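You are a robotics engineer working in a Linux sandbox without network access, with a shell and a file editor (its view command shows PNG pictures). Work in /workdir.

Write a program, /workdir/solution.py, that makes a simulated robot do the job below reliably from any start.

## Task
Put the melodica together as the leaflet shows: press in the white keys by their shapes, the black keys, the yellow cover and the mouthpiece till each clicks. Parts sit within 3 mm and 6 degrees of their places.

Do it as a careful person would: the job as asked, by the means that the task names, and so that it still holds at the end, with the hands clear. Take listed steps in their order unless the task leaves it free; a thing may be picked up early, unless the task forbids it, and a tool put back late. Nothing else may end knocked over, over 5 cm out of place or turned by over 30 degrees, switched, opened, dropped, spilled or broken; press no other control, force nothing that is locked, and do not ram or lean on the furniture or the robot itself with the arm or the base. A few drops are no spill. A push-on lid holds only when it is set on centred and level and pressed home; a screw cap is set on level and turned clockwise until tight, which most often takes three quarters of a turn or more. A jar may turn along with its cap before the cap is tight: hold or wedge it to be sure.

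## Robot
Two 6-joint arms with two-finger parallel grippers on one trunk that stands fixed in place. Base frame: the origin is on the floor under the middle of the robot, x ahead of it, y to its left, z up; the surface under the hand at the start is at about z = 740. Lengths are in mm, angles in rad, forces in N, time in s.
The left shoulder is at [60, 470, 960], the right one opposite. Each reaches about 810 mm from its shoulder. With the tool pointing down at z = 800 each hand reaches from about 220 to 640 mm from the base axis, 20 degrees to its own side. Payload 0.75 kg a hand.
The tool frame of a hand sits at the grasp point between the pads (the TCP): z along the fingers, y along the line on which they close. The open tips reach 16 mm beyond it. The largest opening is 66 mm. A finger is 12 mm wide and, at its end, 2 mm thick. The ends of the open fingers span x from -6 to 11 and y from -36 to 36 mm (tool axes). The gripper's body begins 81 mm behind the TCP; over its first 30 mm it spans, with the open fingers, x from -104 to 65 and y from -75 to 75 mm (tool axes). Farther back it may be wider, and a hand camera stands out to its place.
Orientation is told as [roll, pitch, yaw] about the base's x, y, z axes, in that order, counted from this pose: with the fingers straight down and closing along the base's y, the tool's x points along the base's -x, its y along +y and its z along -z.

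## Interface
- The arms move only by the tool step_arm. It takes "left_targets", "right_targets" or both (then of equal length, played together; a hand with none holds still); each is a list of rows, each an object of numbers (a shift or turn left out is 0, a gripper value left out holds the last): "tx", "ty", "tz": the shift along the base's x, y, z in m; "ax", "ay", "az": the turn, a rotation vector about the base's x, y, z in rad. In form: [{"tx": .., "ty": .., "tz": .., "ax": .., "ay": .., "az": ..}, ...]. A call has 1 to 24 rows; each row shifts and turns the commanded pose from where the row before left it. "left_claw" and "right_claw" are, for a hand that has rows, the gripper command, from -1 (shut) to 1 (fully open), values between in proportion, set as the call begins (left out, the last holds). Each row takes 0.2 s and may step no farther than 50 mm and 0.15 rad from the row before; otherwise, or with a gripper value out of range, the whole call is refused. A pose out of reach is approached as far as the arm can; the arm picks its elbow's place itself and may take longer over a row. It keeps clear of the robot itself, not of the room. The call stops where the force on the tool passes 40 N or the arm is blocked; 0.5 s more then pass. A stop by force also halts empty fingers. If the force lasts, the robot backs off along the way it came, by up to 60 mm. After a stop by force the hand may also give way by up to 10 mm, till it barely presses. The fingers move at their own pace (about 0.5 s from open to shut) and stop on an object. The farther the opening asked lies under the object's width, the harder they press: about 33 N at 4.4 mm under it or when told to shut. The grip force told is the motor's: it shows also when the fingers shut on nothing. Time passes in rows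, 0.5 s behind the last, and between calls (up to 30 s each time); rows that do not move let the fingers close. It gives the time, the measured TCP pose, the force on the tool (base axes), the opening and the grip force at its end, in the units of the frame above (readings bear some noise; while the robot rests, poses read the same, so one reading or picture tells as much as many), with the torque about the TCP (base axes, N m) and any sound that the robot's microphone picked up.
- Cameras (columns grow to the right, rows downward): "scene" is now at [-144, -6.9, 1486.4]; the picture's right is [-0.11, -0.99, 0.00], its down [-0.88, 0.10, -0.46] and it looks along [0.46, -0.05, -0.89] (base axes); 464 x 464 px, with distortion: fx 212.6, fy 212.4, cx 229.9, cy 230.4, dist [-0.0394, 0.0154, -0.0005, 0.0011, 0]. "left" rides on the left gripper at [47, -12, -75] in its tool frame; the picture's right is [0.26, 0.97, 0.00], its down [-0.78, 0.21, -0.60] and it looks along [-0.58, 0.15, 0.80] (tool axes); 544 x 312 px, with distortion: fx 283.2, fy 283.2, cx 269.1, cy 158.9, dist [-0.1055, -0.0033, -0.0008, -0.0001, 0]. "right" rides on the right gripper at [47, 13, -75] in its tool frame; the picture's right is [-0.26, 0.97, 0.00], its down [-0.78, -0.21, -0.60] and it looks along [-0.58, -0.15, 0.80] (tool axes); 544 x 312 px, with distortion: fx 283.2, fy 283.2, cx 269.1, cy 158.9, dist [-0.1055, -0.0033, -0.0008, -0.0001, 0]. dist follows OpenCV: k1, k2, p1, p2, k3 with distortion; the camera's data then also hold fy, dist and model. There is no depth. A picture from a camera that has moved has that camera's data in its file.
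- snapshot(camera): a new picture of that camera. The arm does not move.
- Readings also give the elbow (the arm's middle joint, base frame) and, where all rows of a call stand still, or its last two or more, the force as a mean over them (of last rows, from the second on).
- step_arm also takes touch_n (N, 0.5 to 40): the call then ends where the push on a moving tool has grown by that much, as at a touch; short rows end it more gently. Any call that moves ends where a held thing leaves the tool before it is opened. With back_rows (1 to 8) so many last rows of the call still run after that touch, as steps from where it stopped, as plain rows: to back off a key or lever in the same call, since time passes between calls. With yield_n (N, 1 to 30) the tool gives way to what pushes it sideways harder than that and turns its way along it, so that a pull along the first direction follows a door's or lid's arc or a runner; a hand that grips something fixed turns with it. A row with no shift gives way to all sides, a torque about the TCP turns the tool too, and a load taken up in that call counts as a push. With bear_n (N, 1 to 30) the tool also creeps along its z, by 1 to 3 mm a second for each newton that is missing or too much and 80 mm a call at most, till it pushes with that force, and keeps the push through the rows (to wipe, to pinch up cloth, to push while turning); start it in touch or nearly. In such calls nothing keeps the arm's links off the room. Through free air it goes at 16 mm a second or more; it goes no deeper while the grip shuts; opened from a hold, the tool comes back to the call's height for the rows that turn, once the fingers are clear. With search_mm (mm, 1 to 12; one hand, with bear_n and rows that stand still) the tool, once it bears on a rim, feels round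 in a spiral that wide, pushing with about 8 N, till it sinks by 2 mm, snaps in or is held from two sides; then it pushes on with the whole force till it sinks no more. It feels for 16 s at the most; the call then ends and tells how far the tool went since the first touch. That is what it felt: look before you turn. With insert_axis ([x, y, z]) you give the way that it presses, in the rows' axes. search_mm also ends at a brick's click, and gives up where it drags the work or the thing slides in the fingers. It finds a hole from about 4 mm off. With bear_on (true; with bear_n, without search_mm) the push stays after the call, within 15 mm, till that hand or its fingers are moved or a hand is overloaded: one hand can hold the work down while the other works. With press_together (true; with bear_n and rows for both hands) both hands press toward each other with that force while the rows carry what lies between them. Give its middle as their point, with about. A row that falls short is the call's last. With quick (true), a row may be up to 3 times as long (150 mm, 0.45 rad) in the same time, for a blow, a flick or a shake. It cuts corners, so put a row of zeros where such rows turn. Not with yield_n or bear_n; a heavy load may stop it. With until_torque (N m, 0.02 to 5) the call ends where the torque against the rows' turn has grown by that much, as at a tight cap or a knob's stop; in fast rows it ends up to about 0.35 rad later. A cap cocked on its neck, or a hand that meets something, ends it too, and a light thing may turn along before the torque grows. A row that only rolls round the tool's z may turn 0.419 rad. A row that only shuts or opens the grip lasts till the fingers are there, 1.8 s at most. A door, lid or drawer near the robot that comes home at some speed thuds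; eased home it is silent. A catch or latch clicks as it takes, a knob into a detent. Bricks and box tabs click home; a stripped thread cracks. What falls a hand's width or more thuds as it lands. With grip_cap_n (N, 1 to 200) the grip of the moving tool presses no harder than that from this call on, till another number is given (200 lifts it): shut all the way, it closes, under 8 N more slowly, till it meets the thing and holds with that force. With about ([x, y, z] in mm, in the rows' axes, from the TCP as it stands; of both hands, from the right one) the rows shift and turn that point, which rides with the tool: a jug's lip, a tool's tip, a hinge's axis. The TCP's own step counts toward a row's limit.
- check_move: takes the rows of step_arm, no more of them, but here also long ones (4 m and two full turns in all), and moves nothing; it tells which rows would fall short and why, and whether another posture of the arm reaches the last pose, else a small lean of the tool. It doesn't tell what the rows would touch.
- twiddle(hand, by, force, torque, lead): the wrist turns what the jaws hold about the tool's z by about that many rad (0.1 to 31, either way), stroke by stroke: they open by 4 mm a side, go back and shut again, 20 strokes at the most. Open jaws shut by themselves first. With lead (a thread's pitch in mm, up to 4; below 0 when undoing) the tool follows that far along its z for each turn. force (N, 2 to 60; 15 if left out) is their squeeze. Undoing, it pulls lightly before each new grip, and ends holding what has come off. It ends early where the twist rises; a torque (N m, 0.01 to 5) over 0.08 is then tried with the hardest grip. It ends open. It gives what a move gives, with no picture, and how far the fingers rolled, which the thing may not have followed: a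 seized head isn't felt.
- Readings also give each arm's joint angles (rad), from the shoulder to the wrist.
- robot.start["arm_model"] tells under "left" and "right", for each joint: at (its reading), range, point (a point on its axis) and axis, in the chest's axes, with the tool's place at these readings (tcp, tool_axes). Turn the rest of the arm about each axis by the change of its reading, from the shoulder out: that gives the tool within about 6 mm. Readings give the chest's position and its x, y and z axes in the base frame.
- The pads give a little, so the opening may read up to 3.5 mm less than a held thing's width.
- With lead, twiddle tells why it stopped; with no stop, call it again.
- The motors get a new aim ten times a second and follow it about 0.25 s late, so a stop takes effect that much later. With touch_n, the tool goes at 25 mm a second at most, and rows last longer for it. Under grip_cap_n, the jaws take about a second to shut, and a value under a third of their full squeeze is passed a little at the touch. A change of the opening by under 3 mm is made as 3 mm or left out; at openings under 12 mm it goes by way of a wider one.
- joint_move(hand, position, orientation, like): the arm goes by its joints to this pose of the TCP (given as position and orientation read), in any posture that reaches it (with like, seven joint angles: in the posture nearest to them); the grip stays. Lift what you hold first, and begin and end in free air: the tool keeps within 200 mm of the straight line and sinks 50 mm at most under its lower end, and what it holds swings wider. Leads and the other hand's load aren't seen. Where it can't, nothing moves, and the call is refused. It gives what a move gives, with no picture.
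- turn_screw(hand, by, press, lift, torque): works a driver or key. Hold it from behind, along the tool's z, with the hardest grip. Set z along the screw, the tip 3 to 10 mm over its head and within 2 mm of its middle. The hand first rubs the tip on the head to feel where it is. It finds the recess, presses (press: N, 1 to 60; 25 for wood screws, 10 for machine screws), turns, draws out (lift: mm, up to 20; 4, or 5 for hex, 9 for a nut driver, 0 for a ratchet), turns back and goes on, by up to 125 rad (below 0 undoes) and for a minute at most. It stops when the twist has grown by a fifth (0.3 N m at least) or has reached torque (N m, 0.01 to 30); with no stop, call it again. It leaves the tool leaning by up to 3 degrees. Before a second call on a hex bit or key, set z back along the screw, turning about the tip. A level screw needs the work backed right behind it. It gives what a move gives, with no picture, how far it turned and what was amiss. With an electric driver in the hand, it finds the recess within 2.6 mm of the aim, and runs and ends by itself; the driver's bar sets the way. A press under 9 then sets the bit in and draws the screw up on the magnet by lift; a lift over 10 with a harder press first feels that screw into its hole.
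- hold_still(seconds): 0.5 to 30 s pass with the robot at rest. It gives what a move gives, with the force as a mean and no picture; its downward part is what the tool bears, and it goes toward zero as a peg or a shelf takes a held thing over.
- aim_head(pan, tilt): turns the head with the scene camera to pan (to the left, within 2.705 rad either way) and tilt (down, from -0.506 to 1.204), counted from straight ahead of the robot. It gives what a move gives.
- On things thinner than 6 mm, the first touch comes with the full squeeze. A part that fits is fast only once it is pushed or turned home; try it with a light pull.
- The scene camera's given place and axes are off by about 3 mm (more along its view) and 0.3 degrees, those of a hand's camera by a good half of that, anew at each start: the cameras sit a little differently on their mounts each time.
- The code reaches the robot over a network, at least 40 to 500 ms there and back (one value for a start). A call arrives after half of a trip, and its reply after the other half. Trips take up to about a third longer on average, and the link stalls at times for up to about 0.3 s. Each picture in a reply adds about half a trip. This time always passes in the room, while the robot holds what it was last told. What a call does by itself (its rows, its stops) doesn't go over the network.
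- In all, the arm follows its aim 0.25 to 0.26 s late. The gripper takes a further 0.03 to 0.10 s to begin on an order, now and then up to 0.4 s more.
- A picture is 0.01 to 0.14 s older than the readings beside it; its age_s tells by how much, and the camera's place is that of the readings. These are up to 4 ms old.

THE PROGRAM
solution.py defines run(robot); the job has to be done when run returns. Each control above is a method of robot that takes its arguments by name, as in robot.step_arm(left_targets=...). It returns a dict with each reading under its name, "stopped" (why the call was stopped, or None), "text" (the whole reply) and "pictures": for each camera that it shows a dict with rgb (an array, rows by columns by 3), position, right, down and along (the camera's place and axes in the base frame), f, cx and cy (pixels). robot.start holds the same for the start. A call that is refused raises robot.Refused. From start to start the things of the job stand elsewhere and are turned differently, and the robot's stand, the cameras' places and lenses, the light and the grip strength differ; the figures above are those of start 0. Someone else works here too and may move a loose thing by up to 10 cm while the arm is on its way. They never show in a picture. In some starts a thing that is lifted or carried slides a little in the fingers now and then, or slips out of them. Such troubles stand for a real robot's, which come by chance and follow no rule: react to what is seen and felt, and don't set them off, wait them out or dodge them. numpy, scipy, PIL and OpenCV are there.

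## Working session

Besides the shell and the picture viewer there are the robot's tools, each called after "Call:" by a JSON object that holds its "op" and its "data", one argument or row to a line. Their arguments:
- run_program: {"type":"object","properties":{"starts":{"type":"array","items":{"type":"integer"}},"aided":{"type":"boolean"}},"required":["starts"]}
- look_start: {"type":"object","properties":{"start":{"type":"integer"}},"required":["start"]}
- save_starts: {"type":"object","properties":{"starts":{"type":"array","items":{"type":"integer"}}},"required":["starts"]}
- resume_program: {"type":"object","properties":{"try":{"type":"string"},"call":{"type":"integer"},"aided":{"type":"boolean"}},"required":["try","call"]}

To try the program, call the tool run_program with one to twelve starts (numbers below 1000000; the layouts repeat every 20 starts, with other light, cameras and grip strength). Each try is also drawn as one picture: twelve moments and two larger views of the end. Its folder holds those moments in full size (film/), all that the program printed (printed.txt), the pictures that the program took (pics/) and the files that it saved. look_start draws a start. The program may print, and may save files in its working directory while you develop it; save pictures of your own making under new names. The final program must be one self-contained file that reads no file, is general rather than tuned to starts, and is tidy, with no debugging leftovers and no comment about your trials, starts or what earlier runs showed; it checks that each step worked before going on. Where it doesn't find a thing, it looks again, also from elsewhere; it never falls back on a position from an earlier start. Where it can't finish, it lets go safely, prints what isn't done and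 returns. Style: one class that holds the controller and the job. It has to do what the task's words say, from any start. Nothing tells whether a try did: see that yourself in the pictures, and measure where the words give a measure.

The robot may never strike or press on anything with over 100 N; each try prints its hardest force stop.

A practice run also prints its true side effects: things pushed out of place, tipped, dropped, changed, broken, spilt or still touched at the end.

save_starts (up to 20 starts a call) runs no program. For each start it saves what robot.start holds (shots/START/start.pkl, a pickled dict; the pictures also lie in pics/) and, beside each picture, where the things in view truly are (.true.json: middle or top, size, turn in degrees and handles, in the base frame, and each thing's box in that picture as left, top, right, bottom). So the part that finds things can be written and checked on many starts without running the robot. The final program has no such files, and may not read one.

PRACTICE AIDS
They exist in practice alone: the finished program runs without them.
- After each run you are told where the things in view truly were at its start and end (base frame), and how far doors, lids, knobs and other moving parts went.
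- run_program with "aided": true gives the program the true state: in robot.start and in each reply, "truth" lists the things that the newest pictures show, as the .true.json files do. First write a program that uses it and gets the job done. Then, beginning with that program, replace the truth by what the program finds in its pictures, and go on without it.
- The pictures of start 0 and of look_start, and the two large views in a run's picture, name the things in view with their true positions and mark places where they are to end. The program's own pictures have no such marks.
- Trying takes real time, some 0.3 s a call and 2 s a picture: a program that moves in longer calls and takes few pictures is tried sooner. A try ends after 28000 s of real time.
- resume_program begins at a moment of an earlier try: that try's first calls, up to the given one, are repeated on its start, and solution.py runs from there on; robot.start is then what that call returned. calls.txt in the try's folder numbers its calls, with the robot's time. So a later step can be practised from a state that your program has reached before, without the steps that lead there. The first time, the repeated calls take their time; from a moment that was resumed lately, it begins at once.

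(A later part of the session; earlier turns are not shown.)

```bash
cd /workdir && cat src/p3_vision.py src/p4_finding.py src/p4g_grasps.py
```

```text
# ---------------------------------------------------------------- cameras

def camera_pose(picture):
    axes = np.array([picture["right"], picture["down"], picture["along"]], float).T
    return pose(picture["position"], Rotation.from_matrix(axes).as_matrix())


def lens_of(picture):
    """fx, fy, cx, cy and the distortion's k1, k2, p1, p2."""
    return np.r_[picture["f"], picture.get("fy", picture["f"]), picture["cx"], picture["cy"],
                 np.asarray(picture.get("dist", np.zeros(5)), float)[:4]]


def project(lens, points):
    """Pixels of points given in the camera's frame; those out of its field land far off."""
    fx, fy, cx, cy, k1, k2, p1, p2 = lens
    depth = np.maximum(points[..., 2], 2.0)
    x, y = points[..., 0] / depth, points[..., 1] / depth
    r2 = np.minimum(x * x + y * y, 2.4)
    radial = 1 + k1 * r2 + k2 * r2 * r2
    near = r2 < 2.4
    return np.stack([fx * (x * radial + near * (2 * p1 * x * y + p2 * (r2 + 2 * x * x))) + cx,
                     fy * (y * radial + near * (p1 * (r2 + 2 * y * y) + 2 * p2 * x * y)) + cy], -1)


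def pixels_of(view, points):
    return project(view.lens, carry(inverse(view.pose), points))


def rays_of(lens, pixels):
    matrix = np.array([[lens[0], 0, lens[2]], [0, lens[1], lens[3]], [0, 0, 1]])
    flat = cv2.undistortPointsIter(np.asarray(pixels, float).reshape(-1, 1, 2), matrix,
                                   lens[4:].copy(), None, None, (3, 30, 1e-9)).reshape(-1, 2)
    return np.c_[flat, np.ones(len(flat))]


def on_level(view, pixels, z):
    """Where the rays through pixels meet the level z."""
    rays = rays_of(view.lens, pixels) @ view.pose[:3, :3].T
    eye = view.pose[:3, 3]
    return eye + rays * ((z - eye[2]) / np.minimum(rays[:, 2:], -1e-3))


def sample(image, pixels):
    """An 8-bit image's values, from 0 to 1, at pixels of any array shape."""
    flat = np.asarray(pixels, np.float32).reshape(-1, 2)
    count = len(flat)
    grid = np.vstack([flat, np.zeros((256 - count % 256, 2), np.float32)]).reshape(-1, 256, 2)
    values = cv2.remap(image, grid, None, cv2.INTER_LINEAR) / np.float32(255)
    return values.reshape((-1,) + image.shape[2:])[:count].reshape(pixels.shape[:-1] + image.shape[2:])


def view_of(picture, gain, lens, p, screens):
    """A colour-balanced picture with its camera, and a mask of the pixels that no screen covers."""
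    view = Record(rgb=np.clip(picture["rgb"] * gain + 0.5, 0, 255).astype(np.uint8), lens=lens, pose=p)
    view.clear = np.zeros(view.rgb.shape[:2], np.uint8)
    view.clear[2:-2, 2:-2] = 255 - 255 * grown(silhouette(view, screens), 3)[2:-2, 2:-2]
    return view


def silhouette(view, solids, p=None):
    """Mask of the pixels that solids cover when they stand at the pose p."""
    relative = inverse(view.pose) if p is None else inverse(view.pose) @ p
    mask = np.zeros(view.rgb.shape[:2], np.uint8)
    share = np.linspace(0, 1, 6)[:-1, None, None]
    for one in solids:
        corners = carry(relative, one.corners)
        front, back = corners[corners[:, 2] >= 4], corners[corners[:, 2] < 4]
        if not len(front):
            continue
        cut = (front[:, None, 2:] - 4) / (front[:, None, 2:] - back[None, :, 2:])
        front = np.vstack([front, (front[:, None] + cut * (back[None] - front[:, None])).reshape(-1, 3)])
        hull = cv2.convexHull((front[:, :2] / front[:, 2:]).astype(np.float32))[:, 0]
        rim = (hull + share * (np.roll(hull, -1, 0) - hull)).transpose(1, 0, 2).reshape(-1, 2)
        rim = project(view.lens, 10 * np.c_[rim, np.ones(len(rim))])
        cv2.fillPoly(mask, [np.round(np.clip(rim, -3e4, 3e4) * 16).astype(np.int32)], 1, shift=4)
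    return mask


def grown(mask, radius):
    return cv2.dilate(mask.astype(np.uint8), disc(radius))


def disc(radius):
    return cv2.getStructuringElement(cv2.MORPH_ELLIPSE, (2 * radius + 1, 2 * radius + 1))


def pixel_slopes(lens, relative, points):
    """Pixels of a thing's points, and how they move with a shift along each of its axes."""
    seen = carry(relative, points)
    pixels = project(lens, seen)
    moved = project(lens, seen[:, None] + 0.01 * relative[:3, :3].T)
    return pixels, (moved - pixels[:, None]) / 0.01


# ---------------------------------------------------------------- edge fitting

def visible_edges(view, shape, p, screens=()):
    """The shape's edge points that the view should show, with their pixels and normals."""
    relative = inverse(view.pose) @ p
    eye = inverse(relative)[:3, 3]
    facing = np.einsum("nfk,nk->nf", shape.faces, eye - shape.points) > 0
    outline = facing[:, 0] != facing[:, 1]
    index = np.flatnonzero(outline | ((shape.tone <= LIGHT) & shape.sharp & facing.all(1)))
    seen = carry(relative, shape.points[index])
    index = index[(seen[:, 2] > 15) & (sample(view.clear, project(view.lens, seen)) > 0.99)]
    index = index[~hidden(shape.points[index], eye, shape.solids)]
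    if len(screens):
        index = index[~hidden(carry(p, shape.points[index]), view.pose[:3, 3], screens, 0.6)]
    points = shape.points[index]
    pixels, slopes = pixel_slopes(view.lens, relative, points)
    tangent = unit(np.einsum("nk,nkc->nc", shape.along[index], slopes))
    normal = tangent[:, ::-1] * [1, -1]
    widths = np.einsum("nfk,nkc,nc->nf", shape.across[index], slopes, normal)
    rise = np.where(facing[index], shape.faces[index] @ p[2, :3], -2)
    normal = normal * np.where(widths[np.arange(len(index)), rise.argmax(1)] > 0, -1, 1)[:, None]
    return Record(points=points, pixels=pixels, normal=normal, tangent=tangent,
                  slope=np.einsum("nkc,nc->nk", slopes, normal), tone=shape.tone[index],
                  lit=rise.max(1) > 0.75, sharp=shape.sharp[index],
                  width=np.where(facing[index], np.abs(widths), 99).min(1))


def edge_offsets(view, edges, reach):
    """How far along its normal each edge lies in the picture, and how plain it is there."""
    steps = np.arange(-np.ceil(reach) - 1, np.ceil(reach) + 1.1, 0.5)
    line = edges.pixels[:, None] + steps[:, None] * edges.normal[:, None]
    beside = np.array([-1.2, 0, 1.2])[:, None, None, None] * edges.tangent[:, None]
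    profile = sample(view.rgb, line + beside).mean(0)
    yellow = profile[edges.tone == YELLOW]
    yellow = np.clip((yellow[..., :2].min(-1) - 1.3 * yellow[..., 2]) / (yellow[..., 1] + 0.25), 0, 0.45)
    profile[edges.tone == YELLOW] = np.maximum.accumulate(yellow[:, ::-1, None], 1)[:, ::-1]
    change = profile[:, 2:] - profile[:, :-2]
    brighter, tone = change.sum(-1) > 0, edges.tone[:, None]
    strength = 1e-6 + norm(change, axis=-1) * np.where(
        tone == DARK, brighter * np.clip(0.3 / (profile[:, :-2].max(-1) + 0.02), 0.4, 1.6),
        ~((tone == LIGHT) & brighter & edges.lit[:, None]))
    strength = strength * (sample(view.clear, line[:, 1:-1]) > 0.5)
    before, middle, after = strength[:, :-2], strength[:, 1:-1], strength[:, 2:]
    peak = (middle >= before) & (middle > after) & (before > 0) & (after > 0) & (middle > 0.025)
    merit = peak * np.sqrt(middle) * np.exp(-0.7 * (steps[2:-2] / reach) ** 2)
    best = np.arange(len(merit)), merit.argmax(1)
    bend = np.minimum(before[best] - 2 * middle[best] + after[best], -1e-6)
    offset = steps[2:-2][best[1]] + np.clip(0.25 * (before[best] - after[best]) / bend, -0.3, 0.3)
    return offset, middle[best] * peak[best]


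def edge_equations(view, shape, p, reach, screens=()):
    """One equation in the pose's twist for each visible edge point, with its weight."""
    edges = visible_edges(view, shape, p, screens)
    offset, strength = edge_offsets(view, edges, reach)
    weight = np.clip(strength / 0.12, 0, 1)
    weight *= np.where((edges.tone <= LIGHT) & edges.sharp & (edges.width < 2.5), np.where(edges.lit, 0.5, 0.05), 1)
    weight *= np.where((edges.tone == LIGHT) & ~edges.lit & (reach > 3), 0.3, 1)
    return Record(rows=np.c_[edges.slope, np.cross(edges.points, edges.slope)], offset=offset,
                  weight=weight, edges=edges)


def stiffness(shift, turn):
    """Information matrix of a pose that is known to so many mm and degrees."""
    return np.diag(np.r_[np.broadcast_to(shift, 3), np.broadcast_to(turn, 3) * DEG] ** -2.0)


def fit_edges(views, shape, start, prior, reaches=(8, 5, 3, 2, 2), screens=(), mean=None):
    """Refine a shape's pose so that its edges lie on those in the views.

    The prior, an information matrix in the shape's axes, pulls toward mean
    (the start if left out). The result's share tells how much of the visible
    outline was found where the pose has it. Each of several views may be off
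    by a pixel or so against the others.
    """
    p, mean = start, start if mean is None else mean
    information, count, share = prior, 0, 0.0
    for reach in reaches:
        found = [edge_equations(view, shape, p, reach, screens) for view in views]
        rows, offset, weight = (np.concatenate([getattr(one, name) for one in found])
                                for name in ("rows", "offset", "weight"))
        count = len(offset)
        if count < 8:
            return Record(pose=p, share=0.0, count=count, information=prior)
        rows = np.hstack([rows, block_diag(*[one.edges.normal for one in found])])
        known = block_diag(prior, np.eye(2 * len(views)) * (6 if len(views) > 1 else 1e6))
        drift = np.r_[twist(inverse(mean) @ p), np.zeros(2 * len(views))]
        step = np.zeros(len(drift))
        for scale in np.maximum(reach * np.array([0.6, 0.4, 0.25, 0.2]), 0.4):
            trust = weight / (1 + ((offset - rows @ step) / scale) ** 2) ** 2 / max(scale, 0.6) ** 2
            information = known + rows.T @ (rows * trust[:, None])
            step = np.linalg.solve(information, rows.T @ (trust * offset) - known @ drift)
        p = p @ untwist(step[:6])
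        share = np.mean((weight > 0) * np.exp(-0.5 * ((offset - rows @ step) / 0.9) ** 2))
    return Record(pose=p, share=share, count=count, information=information[:6, :6])


# ---------------------------------------------------------------- the hole plate

def dark_spots(view):
    """Centres of the small dark spots that lie on an even, pale ground."""
    grey = view.rgb.mean(2)
    ground = cv2.morphologyEx(cv2.GaussianBlur(grey, (0, 0), 1), cv2.MORPH_CLOSE, np.ones((27, 27)))
    count, labels, stats, _ = cv2.connectedComponentsWithStats((grey < 0.66 * ground).astype(np.uint8))
    height, width = grey.shape
    spots = []
    for i in range(1, count):
        x, y, w, h, area = stats[i]
        if (not 3 <= area <= 500 or max(w, h) > 3 * min(w, h) or area < 0.45 * w * h
                or min(x, y, width - x - w, height - y - h) < 4):
            continue
        window = np.s_[y - 4:y + h + 4, x - 4:x + w + 4]
        inner = grown(labels[window] == i, 2) > 0
        rim = (grown(inner, 1) > 0) & ~inner
        level = np.median(grey[window][rim])
        colour = view.rgb[window][rim].mean(0)
        if grey[window][rim].min() < 0.72 * level or level < 0.3 or np.ptp(colour) > 0.27 * colour.max():
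            continue
        weight = np.clip((0.87 - grey[window] / level) / 0.45, 0, 1) * inner
        if weight.sum() > 0.8:
            rows, columns = np.mgrid[window]
            spots.append([(weight * columns).sum() / weight.sum(), (weight * rows).sum() / weight.sum()])
    return np.array(spots).reshape(-1, 2)


def fit_points(lens, relative, points, pixels):
    """Refine a thing's pose in the camera's frame from its points' pixels."""
    information = np.eye(6)
    for _ in range(4):
        seen, slopes = pixel_slopes(lens, relative, points)
        slopes = slopes.transpose(0, 2, 1)
        rows = np.concatenate([slopes, np.cross(points[:, None], slopes)], -1).reshape(-1, 6)
        information = rows.T @ rows + stiffness(60, 15)
        relative = relative @ untwist(np.linalg.solve(information, rows.T @ (pixels - seen).ravel()))
    return relative, information


def match_holes(view, spots, body, slack):
    """Tell which holes the spots are, when the body is known to within slack mm."""
    if len(spots) < 9:
        return None
    local = carry(inverse(body), on_level(view, spots, body[2, 3] + PLATE_Z))
    near = (np.abs(local[:, 0]) < 115 + slack) & (np.abs(local[:, 1]) < 55 + slack)
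    spots, local = spots[near], local[near, :2]
    if len(spots) < 9:
        return None
    tree = cKDTree(HOLES[:, :2])
    guesses = []
    for anchor in np.argsort(norm(local - np.median(local, 0), axis=1))[:2]:
        for hole in tree.query_ball_point(local[anchor], slack):
            tries = []
            for turn, scale in itertools.product(np.linspace(-0.15, 0.15, 9), (0.92, 1, 1.08)):
                moved = scale * (local - local[anchor]) @ rotations(2, turn)[:2, :2] + HOLES[hole, :2]
                gap, index = tree.query(moved)
                tries.append((np.exp(-gap ** 2 / 14).sum(), gap < 4, index))
            guesses.append(max(tries, key=lambda one: one[0]))
    best = None
    for _, good, index in sorted(guesses, key=lambda one: -one[0])[:8]:
        relative = inverse(view.pose) @ body
        for limit in (4.0, 2.5, 1.5, 0.8):
            if good.sum() < 6:
                break
            relative, _ = fit_points(view.lens, relative, HOLES[index[good]], spots[good])
            gap, index = cKDTree(project(view.lens, carry(relative, HOLES))).query(spots)
            good = gap < limit
        else:
            if good.sum() >= max(9, 0.75 * len(spots)) and (best is None or good.sum() > len(best.pixels)):
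                best = Record(q=view.q, relative=relative, points=HOLES[index[good]], pixels=spots[good])
    return best


# ---------------------------------------------------------------- finding things

TABLE_DEPTH = 660.0
MAT_COLOUR = np.array([102.0, 123.0, 101.0])


def tints(rgb):
    """How green and how warm each colour is, whatever its brightness."""
    red, green, blue = np.moveaxis(np.log(rgb + np.float32(5)), -1, 0)
    return 2 * green - red - blue, red - blue


def balance(images):
    """The gains that give the green mat its usual colour in a camera's pictures."""
    rgb = np.vstack([image[::3, ::3].reshape(-1, 3) for image in images])
    green, warm = tints(rgb)
    mat = rgb[(green > 0.28) & (np.abs(warm) < 0.4) & (rgb[:, 1] > 50)]
    return MAT_COLOUR / np.median(mat, 0) if len(mat) > 100 else np.ones(3)


def materials(view):
    """A mask for each colour that things here have."""
    green, warm = tints(cv2.GaussianBlur(view.rgb, (0, 0), 0.6))
    value = view.rgb.max(2)
    masks = dict(mat=(green > 0.2) & (np.abs(warm) < 0.33) & (value > 35),
                 teal=(warm < -0.45) & (value > 40),
                 yellow=(warm > 0.6) & (green > 0.52) & (value > 60),
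                 wood=(warm > 0.33) & (green < 0.45) & (value > 35),
                 pale=(green < 0.2) & (np.abs(warm) < 0.3) & (value > 72),
                 dark=(green < 0.22) & (np.abs(warm) < 0.36) & (value <= 72))
    return {name: mask * view.clear for name, mask in masks.items()}


def patches(mask):
    """The pixels of each connected patch of a mask, the largest patch first."""
    _, labels, stats, _ = cv2.connectedComponentsWithStats(mask.astype(np.uint8))
    return [np.argwhere(labels == i + 1)[:, ::-1] for i in np.argsort(-stats[1:, 4]) if stats[i + 1, 4] >= 30]


def rectangle(points, z):
    """Pose, with x along the longer side, and half sizes of the smallest rectangle round points."""
    middle, size, angle = cv2.minAreaRect(points[:, :2].astype(np.float32))
    return flat_pose(*middle, z, (angle + 90 * (size[0] < size[1])) * DEG), np.sort(size)[::-1] / 2


def flat_poses(xs, ys, z, yaws):
    """All the upright poses on a grid."""
    grid = np.array(list(itertools.product(xs, ys, [z], yaws)))
    poses = np.tile(np.eye(4), (len(grid), 1, 1))
    poses[:, :3, :3], poses[:, :3, 3] = rotations(2, grid[:, 3]), grid[:, :3]
    return poses


def spread_out(poses, points):
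    """The same points carried to each of the poses."""
    return np.einsum("nij,kj->nki", poses[:, :3, :3], np.asarray(points, float)) + poses[:, None, :3, 3]


def find_mat(views, z):
    """The table's top: its pose, with x leading away from the robot, and its half sizes."""
    pieces = [on_level(view, pixels, z) for view in views
              for pixels in patches(cv2.morphologyEx(materials(view)["mat"], cv2.MORPH_OPEN, disc(2)))]
    pieces = [points for points in pieces if norm(points.mean(0) - pieces[0].mean(0)) < 800]
    if not pieces:
        return None
    p, half = rectangle(np.vstack(pieces), z)
    unseen = max(TABLE_DEPTH / 2 - half[1], 0)
    return Record(pose=flat_pose(*p[:3, 3], yaw_of(p) % np.pi - np.pi / 2) @ pose((-unseen, 0, 0)),
                  half=half[::-1] + (unseen, 0))


def find_body(view, z):
    """Where the body stands, but for which way round."""
    masks = materials(view)
    for pixels in patches(cv2.morphologyEx(masks["teal"], cv2.MORPH_CLOSE, disc(1))):
        p, half = rectangle(on_level(view, pixels, z + BODY_Z / 2), z)
        if 120 < half[0] < 170 and 55 < half[1] < 110:
            return p
    return None


def find_leaflet(view, mat):
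    """The pose at which the leaflet's white margin stands out best from the mat."""
    masks = materials(view)

    def rim(inset):
        sides = [(0, side * (211 - inset), z) for side in (1, -1) for z in range(10, 150, 10)]
        return carry(LEAFLET_LEAN, sides + [(0, y, inset) for y in range(-200, 201, 10)])

    best = mat.pose
    for span, turn in ((260, 0.3), (24, 0.06)):
        steps = np.linspace(-span, span, 33 if span > 50 else 13)
        poses = best @ flat_poses(steps, steps, 0, np.linspace(-turn, turn, 9))
        inner, outer = (pixels_of(view, spread_out(poses, rim(inset))) for inset in (7, -9))
        merit = (sample(masks["pale"], inner) * (0.2 + sample(masks["mat"], outer))).sum(1)
        best = poses[merit.argmax()]
    return best


def occupancy(views, points, ground, screens):
    """For each material, the share of the views of each point that show it there."""
    counts = collections.defaultdict(lambda: np.zeros(len(points), np.float32))
    seen = np.zeros(len(points), np.float32)
    for view in views:
        near = np.flatnonzero(((points - view.pose[:3, 3]) ** 2).sum(1) < 430 ** 2)
        pixels = pixels_of(view, points[near])
        shown = sample(view.clear * silhouette(view, ground) * (1 - grown(silhouette(view, screens), 3)), pixels) > 0.99
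        seen[near[shown]] += 1
        for name, mask in materials(view).items():
            counts[name][near[shown]] += sample(mask, pixels[shown])
    return {name: count / np.maximum(seen, 1) for name, count in counts.items()}


def clumps(points, gap):
    """The groups into which gaps of this size divide the points, the largest first."""
    if not len(points):
        return []
    tree = cKDTree(points)
    _, labels = connected_components(tree.sparse_distance_matrix(tree, gap, output_type="coo_matrix"), directed=False)
    return [points[labels == label] for label in np.argsort(-np.bincount(labels))]


def best_views(views, points, count):
    """The views that show most of the points from near by, and from different sides."""
    rays = np.array([view.pose[:3, 3] for view in views]) - points.mean(0)
    merit = np.array([sample(view.clear, pixels_of(view, points)).mean() for view in views]) ** 2 \
        / np.maximum(norm(rays, axis=1), 200) * (norm(rays, axis=1) < 460)
    chosen = []
    while len(chosen) < count and merit.max() > 0:
        chosen.append(merit.argmax())
        merit *= np.minimum(norm(unit(rays) - unit(rays[chosen[-1]]), axis=1) / 0.7, 1)
    return [views[i] for i in chosen]


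def find_rack(views, wood, z):
    """The rack that explains a clump of wood-coloured points best."""
    tree, middle = cKDTree(wood[:, :2]), rectangle(wood, z)[0]
    steps = np.linspace(-24, 24, 7)
    views, best = best_views(views, wood[::20], 5), None
    for shape, turn in itertools.product((WHITE_RACK, BLACK_RACK), (0, np.pi / 2)):
        length, width, _ = shape.corners.max(0) - 3
        poses = middle @ flat_poses(steps, steps, 0, turn + np.linspace(-0.24, 0.24, 7))
        inner = spread_out(poses, corners_of(np.linspace(-length, length, 12), np.linspace(-width, width, 12), [0]))
        start = poses[np.minimum(tree.query(inner[..., :2])[0], 8).sum(1).argmin()]
        fit = fit_edges(views, shape, start, stiffness((10, 10, 0.5), (0.2, 0.2, 5)), "any", (12, 8, 5, 3, 2))
        if best is None or fit.share > best.share:
            best = Record(shape=shape, pose=fit.pose, share=fit.share)
    return best


def main_bar(points, length, width):
    """Which of the points make up the fullest straight bar, and its pose with y along it."""
    centres = points[::len(points) // 80 + 1]
    offsets = (points - centres[:, None])[None] @ rotations(2, np.arange(24) * np.pi / 24)[:, None]
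    within = (np.abs(offsets[..., 0]) < length / 2 + 2) & (np.abs(offsets[..., 1]) < width)
    fullness = (within * (1 - (offsets[..., 1] / width) ** 2) ** 4).sum(-1)
    within = within[np.unravel_index(fullness.argmax(), fullness.shape)]
    mean = points[within].mean(0)
    along = np.linalg.svd((points[within] - mean) * [1, 1, 0.7], full_matrices=False)[2][0]
    across = unit(np.cross(along, UP) + 1e-9)
    ends = np.percentile((points[within] - mean) @ along, (1, 99))
    return within, pose(mean + along * ends.mean(), np.c_[across, along, np.cross(across, along)]), np.ptp(ends)


def ways_to_lie(kind, bar, rolls):
    """Poses of a part that lies along a bar, either way round and rolled by so many degrees."""
    lengthwise = pose(turn=np.pi / 2 * UP * (kind in ("cover", "mouthpiece"))) @ pose(-CENTRES[kind])
    return [bar @ pose(turn=turn * UP) @ pose(turn=(0, roll * DEG, 0)) @ lengthwise
            for turn in (0, np.pi)[:1 if kind == "cover" else 2] for roll in rolls if not roll or kind != "mouthpiece"]


def best_fit(views, guesses, solids):
    """Which of the guesses, each a kind and a pose, the views bear out best when it is refined."""
    fits = [Record(kind=kind, pose=p) for kind, p in guesses]
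    for reaches, count, keep in (((9, 5), 3, 6), ((6, 3), 5, 3), ((3, 2, 2), 5, 1)):
        for fit in fits:
            shape = SHAPES[fit.kind]
            corners = carry(fit.pose, shape.corners)
            screens = [one for one in solids[1:] if count > 3 and outside(one, corners).min() < 25]
            prior = stiffness(6, (0.1, 1, 8) if fit.kind == "cover" else 12)
            vars(fit).update(vars(fit_edges(views[:count], shape, fit.pose, prior, reaches, screens)))
            sunk = -min(outside(one, carry(fit.pose, shape.points)).min() for one in solids[:1] + screens)
            odds = fit.share + 0.015 * fit.pose[2, 2] - 0.025 * np.clip(sunk - 1.5, 0, 8)
            fit.merit = (odds - 0.3) * fit.count / (fit.count + 100)
        fits = sorted(fits, key=lambda fit: -fit.merit)[:keep]
    return fits[0]


def part_along(views, kinds, bar, solids):
    """The part of one of these kinds that lies along a bar, the usual ways to lie being tried first."""
    fits = []
    usual, odd = ((0, 90, 270), (45, 135, 180, 225, 315)) if kinds == ["black"] else ((0, 180), (45, 90, 270, 315))
    for rolls, slides in ((usual, [0]), (odd, [0]), (usual, (-14, 14))):
        fits.append(best_fit(views, [(kind, p) for kind in kinds for slide in slides
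                                     for p in ways_to_lie(kind, bar @ pose((0, slide, 0)), rolls)], solids))
        if fits[-1].share > 0.82:
            break
    return max(fits, key=lambda fit: fit.merit)


def find_parts(views, cells, shares, solids):
    """The loose parts among the cells. The first of the solids is the table, the others lie on it."""
    parts = []
    for material, kinds, length, width in (("yellow", ["cover"], 268, 22), ("dark", ["black"], 66, 14),
                                           ("pale", [*TAIL, "mouthpiece"], 112, 14)):
        for points in clumps(cells[shares[material] > 0.72], 7)[:24]:
            for _ in range(5):
                if len(points) < 24:
                    break
                within, bar, extent = main_bar(points, length, width)
                near = best_views(views, points[within], 5)
                if extent < length / 3 or not near:
                    break
                part = part_along(near, kinds, bar, solids)
                if part.share > 0.55 and part.count > 50:
                    parts.append(part)
                    outline = carry(part.pose, SHAPES[part.kind].points)
                    own = cKDTree(outline * [1, 1, 0.4]).query(points * [1, 1, 0.4])[0] < 0.8 * width
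                    within = own if own[within].mean() > 0.5 else own | within
                points = points[~within]
    distinct = []
    for part in sorted(parts, key=lambda part: -part.merit):
        if not any(overlap(part, other) for other in distinct):
            distinct.append(part)
    return distinct


def solids_of(part):
    return [placed(one, part.pose) for one in SHAPES[part.kind].solids]


def centre_of(part):
    return carry(part.pose, CENTRES[part.kind])


def overlap(part, other):
    """Whether two parts take up much the same room."""
    points = carry(part.pose, SHAPES[part.kind].points)
    return np.mean(np.min([outside(one, points) for one in solids_of(other)], 0) < 2.5) > 0.35


# ---------------------------------------------------------------- grasps

# Where fingers can hold a part: the axis that they close along, and the block between them.
BLOCKS = {kind: [(0, ((-10.15, 10.15), (-56, -11.1), (0, 12))), (0, (TAIL[kind], (-11.1, 56), (0, 12))),
                 (2, ((-10.15, 10.15), (-33, -11.1), (0, 12))), (2, ((-10.15, 10.15), (-56, -39), (0, 12))),
                 (2, (TAIL[kind], (-11.1, 56), (0, 12)))] for kind in TAIL}
BLOCKS.update(black=[(0, ((-4.6, 4.6), (-31, 16), (0, 21))), (0, ((-4.9, 4.9), (14, 33), (0, 12))),
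                     (2, ((-4.6, 4.6), (-19, 16), (0, 21)))],
              cover=[(1, ((-50, 50), (-16, 16), (0, 8)))],
              mouthpiece=[(1, ((-15, 1), (-10, 10), (-5, 5))), (1, ((-42, -20), (-8, 8), (-5, 5)))])
PAD = np.array([(x, 0, z) for z in np.arange(-9.5, 0) for x in np.linspace(-4.5, 4.5, 7)])


def block_grasps(axis, limits):
    """Tool poses that have the fingertips on a block's two faces, and the share of the pad in touch."""
    low, high = np.array(limits, float).T
    stations = [np.linspace(a + 7, b - 7, min(round((b - a - 14) / 8), 6) + 1) if b - a > 21.5
                else np.linspace(a + 2, b - 2, round((b - a - 4) / 2.7) + 1) for a, b in limits]
    stations[axis] = [(low[axis] + high[axis]) / 2]
    down = FINGERS_DOWN if axis == 1 else np.roll(np.eye(3), axis - 1, 0)
    turns = rotations(axis, np.arange(0, 360, 15) * DEG)[:, None] @ down @ rotations(2, [0, np.pi])
    tips = np.array([pose(tip, turn) for tip in corners_of(*stations) for turn in turns.reshape(-1, 3, 3)])
    pads = spread_out(tips, PAD)
    return tips @ pose(-TIP), ((pads >= low) & (pads <= high)).all(-1).mean(1)


@functools.lru_cache(None)
def grasps_of(kind):
    """The ways to hold a part: tool poses in its frame, with the width held and a cost for a poor hold."""
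    poses, widths, flaws = [], [], []
    for axis, limits in BLOCKS[kind]:
        tools, touch = block_grasps(axis, limits)
        width = np.ptp(limits[axis])
        tools, touch = tools[touch > 0.42], touch[touch > 0.42]
        if kind == "mouthpiece":
            tools, touch = tools[tools[:, 2, 2] < -0.7], touch[tools[:, 2, 2] < -0.7]
        gap = np.minimum(*(room(tools, hand_points("left", round(width + more), True), SHAPES[kind].solids, 2) for more in (5, 12)))
        for turn in SYMMETRY[kind] if kind == "mouthpiece" else [np.eye(4)]:
            poses.append(turn @ tools[gap > 1.7])
            widths.append(np.full(len(poses[-1]), width))
            flaws.append(12 * np.maximum(0.78 - touch[gap > 1.7], 0))
    return Record(poses=np.concatenate(poses), widths=np.concatenate(widths), flaws=np.concatenate(flaws))
```

```bash
cd /workdir && cat src/p5_controller.py src/p6_survey.py
```

```text
# ---------------------------------------------------------------- the robot's own errors

# Shift and turn of the arm's foot, joint offsets, and the joints' give per N m.
ERROR_SPREAD = np.r_[5, 5, 0.7, np.array([0.4, 0.4, 0.1, 0.8, 0.7, 0.5, 2.5, 2.5, 2.5]) * DEG,
                     np.array([0.001, 0.03, 0.05, 0.2, 0.2, 0.001]) * DEG]
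# Offset of the command, sag per N m, dead band, dead band per N m, and a local remainder.
DRIVE_MEAN = np.r_[np.zeros(6), np.array([0, -0.3, -4, 0, 0, 0, 2.5, 8, 6, 3.5, 3, 2.5, 0, 1.0, 0, 0, 0, 0]) / 1000,
                   np.zeros(6)]
DRIVE_SPREAD = np.r_[[4.0] * 3, [0.012] * 3,
                     np.array([0.01, 1, 3, 5, 5, 0.01, 1.5, 4, 3, 1, 1.5, 1, 0.01, 0.5, 0.5, 0.01, 0.01, 0.01]) / 1000,
                     [0.0015] * 6]
JITTER = np.r_[[0.5] * 3, [0.002] * 3]


def true_tool(hand, errors, q):
    """Where the tool really is when the motors read q."""
    return untwist(errors[:6]) @ forward(hand, q + errors[6:12] + errors[12:] * weight_torque(q))[0]


def motor_angles(hand, errors, tool):
    """What the motors read when the tool really is at these poses."""
    q = backward(hand, inverse(untwist(errors[:6])) @ tool) - errors[6:12]
    return q - errors[12:] * weight_torque(q)


def step_between(a, b):
    """Shift and turn, in the base's axes, that lead from one pose to another."""
    return np.r_[b[:3, 3] - a[:3, 3], twist(b @ inverse(a))[3:]]


def jacobian(hand, q):
    tools = forward(hand, q + 1e-5 * np.vstack([np.zeros(6), np.eye(6)]))[0]
    return np.array([step_between(tools[0], tool) for tool in tools[1:]]).T / 1e-5


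def drive_terms(q, way):
    """Rows that turn the drive model into each joint's lead of command over reading."""
    load = weight_torque(q)
    return np.hstack([np.diag(load), np.diag(way), np.diag(way * np.abs(load)), np.eye(6)])


def solve_least_squares(residual, start, spread, rounds=6):
    """Gauss-Newton with soft outlier weights, and a prior of the given spread about the start."""
    x = np.zeros(len(start))
    for done in range(rounds):
        now = residual(start + x * spread)
        slopes = np.array([residual(start + (x + 1e-3 * axis) * spread) - now
                           for axis in np.eye(len(x))]).T / 1e-3
        weight = 1 / (1 + (now / 3) ** 2) if done > 1 else np.ones(len(now))
        x -= np.linalg.solve(slopes.T @ (slopes * weight[:, None]) + np.eye(len(x)),
                             slopes.T @ (weight * now) + x)
    return start + x * spread


REST = {hand: backward(hand, tool_pose((330, 400 * SIDE[hand], 940))) for hand in HANDS}


def effort_between(a, b):
    """About how far, in mm, some point of the arm moves from one posture to another."""
    return norm((a - b) * [520, 520, 400, 230, 230, 120], axis=-1)


class Setback(Exception):
    """A step did not work and has to be tried anew."""


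class Assembler:
    """Drives both arms and puts the melodica together."""

    def __init__(self, robot):
        self.robot = robot
        self.reading = robot.start
        self.table = 740.0
        self.arms = {}
        for hand in HANDS:
            picture = robot.start["pictures"][hand]
            tool = self.read_tool(hand)
            mount = inverse(tool) @ camera_pose(picture)
            q = backward(hand, tool)
            self.arms[hand] = Record(
                q=q, way=np.zeros(6), errors=np.zeros(len(ERROR_SPREAD)),
                command=forward(hand, q + drive_terms(q, np.zeros(6)) @ DRIVE_MEAN[6:])[0],
                drive=DRIVE_MEAN.copy(), drive_cover=np.diag(DRIVE_SPREAD ** 2),
                told_mount=mount, mount=mount, lens=lens_of(picture), gain=np.ones(3),
                held=None)
        self.clicks = 0
        self.body = self.mat = None
        self.racks, self.parts, self.seated = [], [], []
        self.fixtures = list(TRUNK)
        self.dice = np.random.default_rng(0)

    # ------------------------------------------------------------ readings

    def read_tool(self, hand):
        return tool_pose(self.reading[hand + "_position"], self.reading[hand + "_orientation"])

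    def tool(self, hand):
        return true_tool(hand, self.arms[hand].errors, self.arms[hand].q)

    def joints_for(self, hand, tool):
        return motor_angles(hand, self.arms[hand].errors, tool)

    def opening(self, hand):
        return self.reading[hand + "_width"]

    def look(self, hand):
        """A picture from a hand's camera, with the fingers masked and the camera's true pose."""
        arm = self.arms[hand]
        picture = self.robot.snapshot(camera=hand)["pictures"][hand]
        arm.q = backward(hand, camera_pose(picture) @ inverse(arm.told_mount))
        tool = self.tool(hand)
        view = view_of(picture, arm.gain, arm.lens, tool @ arm.mount,
                       [placed(one, tool) for one in finger_solids(self.opening(hand))])
        view.hand, view.tool, view.q, view.opening = hand, tool, arm.q, self.opening(hand)
        return view

    def overview(self, picture=None):
        """A picture from the scene camera, with the robot masked."""
        picture = picture or self.robot.snapshot(camera="scene")["pictures"]["scene"]
        return view_of(picture, balance([picture["rgb"]]), lens_of(picture), camera_pose(picture),
                       TRUNK + self.arm_obstacles("left") + self.arm_obstacles("right"))

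    # ------------------------------------------------------------ driving

    def send(self, commands, **options):
        """Take the hands' commanded poses through these poses, one a row."""
        rows = {}
        for hand, poses in commands.items():
            steps = [step_between(a, b) for a, b in zip([self.arms[hand].command, *poses], poses)]
            rows[hand + "_targets"] = [
                dict(zip(("tx", "ty", "tz", "ax", "ay", "az"), map(float, step / [1e3, 1e3, 1e3, 1, 1, 1])))
                for step in steps]
        self.reading = self.robot.step_arm(**rows, **options)
        self.clicks += any(line.startswith("heard") and ("snap" in line or "click" in line)
                           for line in self.reading["text"].splitlines())
        for hand, poses in commands.items():
            self.arms[hand].command, self.arms[hand].q = poses[-1], backward(hand, self.read_tool(hand))
        upset = HANDS if self.reading["stopped"] else commands if "short by" in self.reading["text"] else ()
        for hand in upset:
            self.forget_command(hand)
        return not upset

    def forget_command(self, hand):
        """The robot has moved the commanded pose by itself: start again from the reading."""
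        arm = self.arms[hand]
        arm.way = np.zeros(6)
        arm.command = self.command_for(hand, arm.q, arm.way)
        arm.drive_cover[:6, :6] += np.diag(DRIVE_SPREAD[:6] ** 2)

    def command_for(self, hand, q, way):
        """The commanded pose that brings joints, moving this way, to rest at q."""
        return forward(hand, q + drive_terms(q, way) @ self.arms[hand].drive[6:])[0]

    def learn_drive(self, hand, way, travel, doubt):
        """Kalman update of sag and friction from the joints that have just slid to rest."""
        arm = self.arms[hand]
        keep = np.r_[np.ones(24), [np.exp(-travel / 0.3)] * 6]
        arm.drive *= keep
        arm.drive_cover = arm.drive_cover * np.outer(keep, keep) + np.diag(DRIVE_SPREAD ** 2 * (1.0002 - keep ** 2))
        slid = np.abs(way) > 0.99
        rows = np.hstack([np.linalg.inv(jacobian(hand, arm.q)), drive_terms(arm.q, way)])[slid]
        jitter = rows[:, :6] * JITTER
        surprise = (backward(hand, arm.command) - arm.q)[slid] - rows @ arm.drive
        spread = rows @ arm.drive_cover @ rows.T + jitter @ jitter.T + np.eye(len(rows)) * (0.0012 * doubt) ** 2
        gain = arm.drive_cover @ rows.T @ np.linalg.inv(spread)
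        limit = 3 * np.sqrt(np.diag(spread))
        arm.drive += gain @ np.clip(surprise, -limit, limit)
        arm.drive_cover -= gain @ rows @ arm.drive_cover
        arm.command = pose(arm.command[:3, 3] - arm.drive[:3],
                           pose(turn=-arm.drive[3:6])[:3, :3] @ arm.command[:3, :3])
        arm.drive[:6] = 0

    def follow(self, paths, rest=1, free=True, **options):
        """Move the joints through paths, one point a row, making up for sag and friction."""
        count = max(len(path) for path in paths.values()) + rest
        commands, starts, runs = {}, {}, {}
        for hand, path in paths.items():
            arm = self.arms[hand]
            starts[hand], runs[hand], commands[hand] = arm.q, np.zeros(6), []
            for before, q in zip([arm.q, *path], path):
                runs[hand] = np.where(runs[hand] * (q - before) >= 0, runs[hand], 0) + q - before
                arm.way = np.clip(runs[hand] / 0.0015, -1, 1)
                commands[hand].append(self.command_for(hand, q, arm.way))
            commands[hand] += commands[hand][-1:] * (count - len(path))
        commands = self.within_row_limits(commands, 2.9 if options.get("quick") else 1.0)
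        count = len(next(iter(commands.values())))
        for rows in np.array_split(np.arange(count), (count + 23) // 24):
            if not self.send({hand: [poses[i] for i in rows] for hand, poses in commands.items()}, **options):
                return False
        if free:
            for hand in paths:
                moved, way = self.arms[hand].q - starts[hand], self.arms[hand].way
                way = np.where((np.abs(way) < 0.99) & (np.abs(moved) > 0.003) & (np.abs(moved) < 0.02), np.sign(moved), way)
                self.learn_drive(hand, way, norm(moved), 4.0 if options.get("quick") else 1.0)
        return True

    def within_row_limits(self, commands, scale):
        """The same commands, with rows that are too long cut up."""
        result = {hand: [self.arms[hand].command] for hand in commands}
        for poses in zip(*commands.values()):
            gaps = [apart(result[hand][-1], p) for hand, p in zip(commands, poses)]
            pieces = int(max(max(shift / 49, turn / 0.147) for shift, turn in gaps) / scale) + 1
            for hand, p in zip(commands, poses):
                last = result[hand][-1]
                result[hand] += [blend(last, p, (k + 1) / pieces) for k in range(pieces)]
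        return {hand: poses[1:] for hand, poses in result.items()}

    def line(self, hand, goal, pace):
        """Joint path that takes the tool straight to a pose, pace mm a row."""
        start = self.tool(hand)
        shift, turn = apart(start, goal)
        count = int(max(shift, 300 * turn) / pace) + 1
        return self.joints_for(hand, np.array([blend(start, goal, (k + 1) / count) for k in range(count)]))

    def straight(self, hand, goal, pace=12.0, **options):
        return self.follow({hand: self.line(hand, goal, pace)}, **options)

    def timed(self, hand, corners, speed):
        """Rows along a polyline of joint angles, eased in and out."""
        fine = np.vstack([corners[:1]] + [np.linspace(a, b, 21)[1:] for a, b in zip(corners, corners[1:])])
        tools = forward(hand, fine)[0]
        gaps = np.array([apart(a, b) for a, b in zip(tools, tools[1:])])
        effort = np.maximum((gaps / [45, 0.14]).max(1), np.abs(np.diff(fine, axis=0)).max(1) / 0.16)
        done = np.r_[0, np.cumsum(effort + 1e-9)] / speed
        count = int(done[-1]) + 3
        pace = np.minimum(np.minimum(np.arange(1, count + 1) / 2, np.arange(count, 0, -1) ** 2 / 7), 1)
        marks = np.cumsum(pace) / pace.sum() * done[-1]
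        return np.array([np.interp(marks, done, column) for column in fine.T]).T

    def grip(self, hand, opening, rows=2, **options):
        claw = float(np.clip(2 * opening / FULL_OPENING - 1, -1, 1))
        return self.send({hand: [self.arms[hand].command] * rows}, **{hand + "_claw": claw}, **options)

    # ------------------------------------------------------------ paths

    def true_joints(self, hand, q):
        return q + self.arms[hand].errors[6:12]

    def arm_obstacles(self, hand, q=None):
        """An arm, with what it holds, as solids."""
        arm = self.arms[hand]
        q = arm.q if q is None else q
        solids = [placed(one, untwist(arm.errors[:6]))
                  for one in arm_solids(hand, self.true_joints(hand, q), self.opening(hand))]
        if arm.held:
            solids += [placed(one, true_tool(hand, arm.errors, q) @ arm.held.pose)
                       for one in SHAPES[arm.held.kind].solids]
        return solids

    def clutter(self):
        """The layer over the table in which all the low things lie."""
        return [box((0, 1200), (-1000, 1000), (600, self.table + 46))]

    def arm_room(self, hand, q, solids, most=30.0, opening=None):
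        """How near the arm and its load come to the solids, or the hand to its forearm."""
        arm = self.arms[hand]
        q = self.true_joints(hand, np.reshape(q, (-1, 6)))
        tools, elbows, wrists = forward(hand, q)
        points = hand_points(hand, round(self.opening(hand) if opening is None else opening, -1), False)
        if arm.held:
            points = np.vstack([points, carry(arm.held.pose, SHAPES[arm.held.kind].points[::8])])
        forearms = np.tile(np.eye(4), (len(q), 1, 1))
        forearms[:, :3, 2], forearms[:, :3, 3] = unit(wrists - elbows), elbows
        axis = np.outer(np.linspace(0, FOREARM, 11), UP)
        wrist_bend = np.tile(np.eye(4), (len(q), 1, 1))
        wrist_bend[:, :3, :3] = rotations(1, q[:, 4]) @ rotations(2, q[:, 5])
        wrist_bend = pose((0, 0, FOREARM)) @ wrist_bend @ pose((0, 0, HAND_LENGTH))
        return np.minimum.reduce([
            room(untwist(arm.errors[:6]) @ tools, points, solids, most),
            room(forearms, axis, solids, most + FOREARM_RADIUS) - FOREARM_RADIUS,
            room(wrist_bend, points[norm(points[:, :2], axis=1) > 60], [FOREARM_SOLID], most) + 10])

    def route(self, hand, goal, margin=22.0):
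        """A short polyline of joint angles that leads to the goal clear of everything."""
        start = self.arms[hand].q
        groups = [self.fixtures + self.arm_obstacles(OTHER[hand]), self.clutter()]
        ends = [self.arm_room(hand, [start, goal], solids) for solids in groups]
        known = {}

        def clear(i, j):
            if (i, j) not in known:
                q = np.linspace(nodes[i], nodes[j], int(effort_between(nodes[i], nodes[j]) / 14) + 3)
                away = np.array([effort_between(q, start), effort_between(q, goal)]).T
                known[i, j] = all(
                    (self.arm_room(hand, q[part], solids) >= np.minimum((end - 2 + 0.1 * away[part]).min(1), margin)).all()
                    for part in (np.s_[2::5], np.s_[:]) for solids, end in zip(groups, ends))
            return known[i, j]

        nodes = np.array([start, goal])
        if clear(0, 1):
            return nodes
        tools = forward(hand, np.linspace(start, goal, 5))[0]
        for count in (25, 120):
            shifts = self.dice.uniform((-90, -30, 0), (40, 160, 130), (count, 3)) * self.dice.random((count, 1)) \
                * [1, SIDE[hand], 1] * (1 if count < 100 else 2)
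            shifts = np.vstack([np.outer((30, 70), UP), shifts])
            between = np.vstack([backward(hand, shifted(tools, shift)) for shift in shifts]
                                + [backward(hand, tools @ pose((0, 0, -60))), REST[hand][None]])
            between = between[joint_room(between) > 0.02]
            between = between[self.arm_room(hand, between, groups[0] + groups[1]) > margin]
            nodes, known = np.vstack([start, goal, between]), {(0, 1): False}
            lengths = effort_between(nodes[:, None], nodes[None]) + 40
            for _ in range(3 * count):
                total, before = dijkstra(lengths, indices=0, return_predecessors=True)
                if np.isinf(total[1]):
                    break
                path = [1]
                while path[0]:
                    path.insert(0, before[path[0]])
                blocked = next((pair for pair in zip(path, path[1:]) if not clear(*pair)), None)
                if blocked is None:
                    return nodes[path]
                lengths[blocked] = 0
        return None

    def travel(self, hand, tool):
        """Take a hand to a pose through free air."""
        goal = self.joints_for(hand, tool)
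        corners = self.route(hand, goal) if joint_room(goal) > 0 else None
        if corners is None:
            raise Setback("no way for the %s hand" % hand)
        if not self.follow({hand: self.timed(hand, corners, 1.6)}, quick=True):
            raise Setback("the %s hand was stopped on its way" % hand)

    def park(self, hand):
        if effort_between(self.arms[hand].q, REST[hand]) > 20:
            self.travel(hand, true_tool(hand, self.arms[hand].errors, REST[hand]))

    def viewpoints(self, hand, targets, distances, lean, most=250):
        """Free tool poses whose camera looks down on one of the targets, leaning by up to lean."""
        count = 12 * most
        heading, spin = self.dice.uniform(-np.pi, np.pi, (2, count))
        cameras = np.tile(np.eye(4), (count, 1, 1))
        cameras[:, :3, :3] = (rotations(2, heading) @ rotations(0, np.pi - lean * np.sqrt(self.dice.random(count)))
                              @ rotations(2, spin))
        cameras[:, :3, 3] = (self.dice.choice(np.reshape(targets, (-1, 3)), count)
                             - cameras[:, :3, :3] @ [0, -0.2, 1] * self.dice.uniform(*distances, (count, 1)))
        tools = cameras @ inverse(self.arms[hand].mount)
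        tools = tools[joint_room(self.joints_for(hand, tools)) > 0.1][:most]
        solids = self.fixtures + self.clutter() + self.arm_obstacles(OTHER[hand])
        return tools[self.arm_room(hand, self.joints_for(hand, tools), solids) > 22]

    def tour(self, hand, tools):
        """Pictures from those of the tool poses that can be reached, the nearest one first."""
        views, tools = [], list(tools)
        while tools:
            efforts = effort_between(self.joints_for(hand, np.array(tools)), self.arms[hand].q)
            with contextlib.suppress(Setback):
                self.travel(hand, tools.pop(efforts.argmin()))
                views.append(self.look(hand))
        return views

    # ------------------------------------------------------------ calibration

    def fit_mount(self, hand, views):
        """Where the camera sits on the hand, from the outline of its own fingers."""
        arm = self.arms[hand]
        fingers = inverse(arm.told_mount)
        prior = stiffness(2.5, 0.4)
        shapes = [shape_of(finger_blades(view.opening), 2.5, DARK) for view in views]
        for reach in (22, 16, 10, 6, 3, 2, 2):
            information, pull = prior.copy(), -prior @ twist(arm.told_mount @ fingers)
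            for view, shape in zip(views, shapes):
                bare = Record(rgb=view.rgb, lens=arm.lens, pose=np.eye(4), clear=np.full_like(view.clear, 255))
                found = edge_equations(bare, shape, fingers, reach)
                trust = found.weight * (found.edges.points[:, 2] > -28) / len(views) * 8 \
                    / (1 + (found.offset / (0.4 * reach)) ** 2) ** 2
                information += found.rows.T @ (found.rows * trust[:, None])
                pull += found.rows.T @ (trust * found.offset)
            fingers = fingers @ untwist(np.linalg.solve(information, pull))
        arm.mount = inverse(fingers)

    def fit_lens(self, hand, matches):
        """Focal length and centre of a hand's camera, from its pictures of the holes."""
        arm = self.arms[hand]

        def residual(change):
            lens = arm.lens + np.r_[change[0], change, np.zeros(4)]
            gaps = []
            for match in matches:
                match.relative, match.information = fit_points(lens, match.relative, match.points, match.pixels)
                gaps.append((project(lens, carry(match.relative, match.points)) - match.pixels).ravel())
            return np.concatenate(gaps) / 0.2

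        change = solve_least_squares(residual, np.zeros(3), np.full(3, 1.5), 3)
        residual(change)
        arm.lens = arm.lens + np.r_[change[0], change, np.zeros(4)]

    def fit_arms(self, matches):
        """Both arms' errors and the body's pose, from how the cameras saw the hole plate."""
        size = len(ERROR_SPREAD)
        whiten = {hand: [np.linalg.cholesky(np.linalg.inv(
            0.04 * np.linalg.inv(match.information) + np.linalg.inv(stiffness(0.2, 0.05)))).T
            for match in matches[hand]] for hand in HANDS}

        def residual(x):
            body, gaps = flat_pose(*x[-4:]), []
            for k, hand in enumerate(HANDS):
                errors, nudge = np.split(x[k * (size + 6):(k + 1) * (size + 6)], [size])
                cameras = true_tool(hand, errors, np.array([match.q for match in matches[hand]])) \
                    @ untwist(nudge) @ self.arms[hand].mount
                gaps += [w @ twist(inverse(camera @ match.relative) @ body)
                         for w, camera, match in zip(whiten[hand], cameras, matches[hand])]
            return np.concatenate(gaps)

        spread = np.r_[np.tile(np.r_[ERROR_SPREAD, [0.4] * 3, [0.15 * DEG] * 3], 2), 10, 10, 0.5, 0.1]
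        start = np.r_[np.zeros(len(spread) - 4), self.body[:3, 3], yaw_of(self.body)]
        x = solve_least_squares(residual, start, spread)
        misfit = np.median(np.abs(residual(x)))
        for k, hand in enumerate(HANDS):
            arm = self.arms[hand]
            arm.errors, nudge = np.split(x[k * (size + 6):(k + 1) * (size + 6)], [size])
            arm.mount = untwist(nudge) @ arm.mount
        self.body = flat_pose(*x[-4:])
        self.table = x[-2]
        return misfit

    def calibrate(self):
        """Show the hole plate to each hand's camera from all round, and fit cameras and arms to it."""
        views = {}
        for hand in HANDS:
            tools = self.viewpoints(hand, carry(self.body, PLATE_Z * UP), (170, 330), 0.75)
            if len(tools) < 9:
                raise Setback("the %s camera cannot get at the body" % hand)
            q = self.joints_for(hand, tools) * [3, 2, 1.5, 1, 1, 0.6]
            views[hand] = self.tour(hand, tools[far_apart(q, 9)])
            self.grip(hand, 25, 3)
            views[hand].append(self.look(hand))
            self.grip(hand, FULL_OPENING, 1)
            self.park(hand)
        spots = {hand: [dark_spots(view) for view in views[hand]] for hand in HANDS}
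        options = []
        for body in (self.body, self.body @ pose(turn=np.pi * UP)):
            matches = {hand: [match for match in map(functools.partial(match_holes, body=body, slack=60),
                                                     views[hand], spots[hand]) if match] for hand in HANDS}
            options.append((min(map(len, matches.values())), body, matches))
        count, body, matches = max(options, key=lambda option: option[0])
        if count < 6:
            raise Setback("the body's holes were not made out")
        self.body = body
        for hand in HANDS:
            self.fit_lens(hand, matches[hand])
            self.fit_mount(hand, views[hand] + 2 * views[hand][-1:])
            self.arms[hand].gain *= balance([view.rgb for view in views[hand]])
        self.misfit = self.fit_arms(matches), [option[0] for option in options]

    # ------------------------------------------------------------ the table

    def survey(self):
        """Find the table's edges, the leaflet and the body in the scene camera's pictures."""
        first = self.overview()
        self.mark_out([first])
        for hand in HANDS:
            self.park(hand)
        view = self.overview()
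        self.mark_out([first, view])
        self.leaflet = find_leaflet(view, self.mat)
        self.fixtures.append(placed(LEAFLET, self.leaflet))
        view.clear[silhouette(view, self.fixtures[-1:]) > 0] = 0
        self.body = find_body(view, self.table)
        if self.body is None:
            raise Setback("the body was not found")

    def mark_out(self, views):
        """Find the table, and keep the arms off the walls beyond its far and right edges."""
        self.mat = find_mat(views, self.table)
        if not self.mat:
            raise Setback("the table was not found")
        far, side = self.mat.half + 5
        self.fixtures = TRUNK + [placed(box(xs, ys, (0, 1200)), self.mat.pose) for xs, ys in (
            ((far, far + 500), (-1500, 1500)), ((-1500, far + 500), (-side - 500, -side)))]

    def sweep(self, hand):
        """Pictures that show each place on a hand's side of the table about three times."""
        far, side = self.mat.half
        cells = carry(self.mat.pose, corners_of(np.arange(far - 20, -far, -30), np.arange(15 - side, side, 30), [10]))
        cells = cells[(cells[:, 0] > 180) & (cells[:, 1] * SIDE[hand] > -30)
                      & (norm(cells[:, :2] - SHOULDER[hand][:2], axis=1) < 760)]
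        cells = cells[outside(self.fixtures[-1], cells) > 0]
        self.park(OTHER[hand])
        tools = self.viewpoints(hand, cells, (200, 290), 0.5, 400)
        probe = self.look(hand)
        seen = []
        for tool in tools:
            probe.pose = tool @ self.arms[hand].mount
            eye = probe.pose[:3, 3]
            seen.append(sample(probe.clear, pixels_of(probe, cells)) * (norm(cells - eye, axis=1) < 370)
                        * ~hidden(cells, eye, [TRUNK[0], self.fixtures[-1]]))
        seen, need, chosen = np.array(seen), np.full(len(cells), 3.0), []
        while len(seen) and (seen @ need).max() > 22:
            chosen.append((seen @ need).argmax())
            need = np.maximum(need - seen[chosen[-1]], 0)
            seen[norm(tools[:, :3, 3] - tools[chosen[-1], :3, 3], axis=1) < 50] = 0
        return self.tour(hand, tools[chosen])

    def ground(self):
        """The table and what stands on it, but for the loose parts."""
        return ([box((0, 1200), (-1000, 1000), (600, self.table))] + [placed(one, self.body) for one in BODY.solids]
                + [placed(one, self.body @ part.pose) for part in self.seated for one in SHAPES[part.kind].solids[:2]]
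                + [placed(one, rack.pose) for rack in self.racks for one in rack.shape.solids])

    def take_stock(self):
        """Look over the whole table for the racks and the loose parts."""
        self.make_out([view for hand in HANDS for view in self.sweep(hand)])

    def make_out(self, views):
        far, side = self.mat.half - 16
        cells = carry(self.mat.pose, corners_of(np.arange(far, -far, -3), np.arange(-side, side, 3), (4, 10, 16, 22, 28, 34)))
        cells = cells[cells[:, 0] > 150].astype(np.float32)
        top = [placed(box((x, x + far), (y, y + side / 2), (-1, 0)), self.mat.pose)
               for x in (-far, 0) for y in side * np.arange(-1, 1, 0.5)]
        shares = occupancy(views, cells, top, TRUNK + self.fixtures[-1:] + [placed(one, self.body) for one in BODY.solids])
        woods = clumps(cells[(shares["wood"] > 0.5) & (cells[:, 2] < cells[0, 2] + 1)], 10)
        racks = [find_rack(views, wood, self.table) for wood in woods[:2] if len(wood) > 1200]
        self.racks = [rack for rack in racks if rack.share > 0.3]
        self.parts = find_parts(views, cells, shares, self.ground())
```

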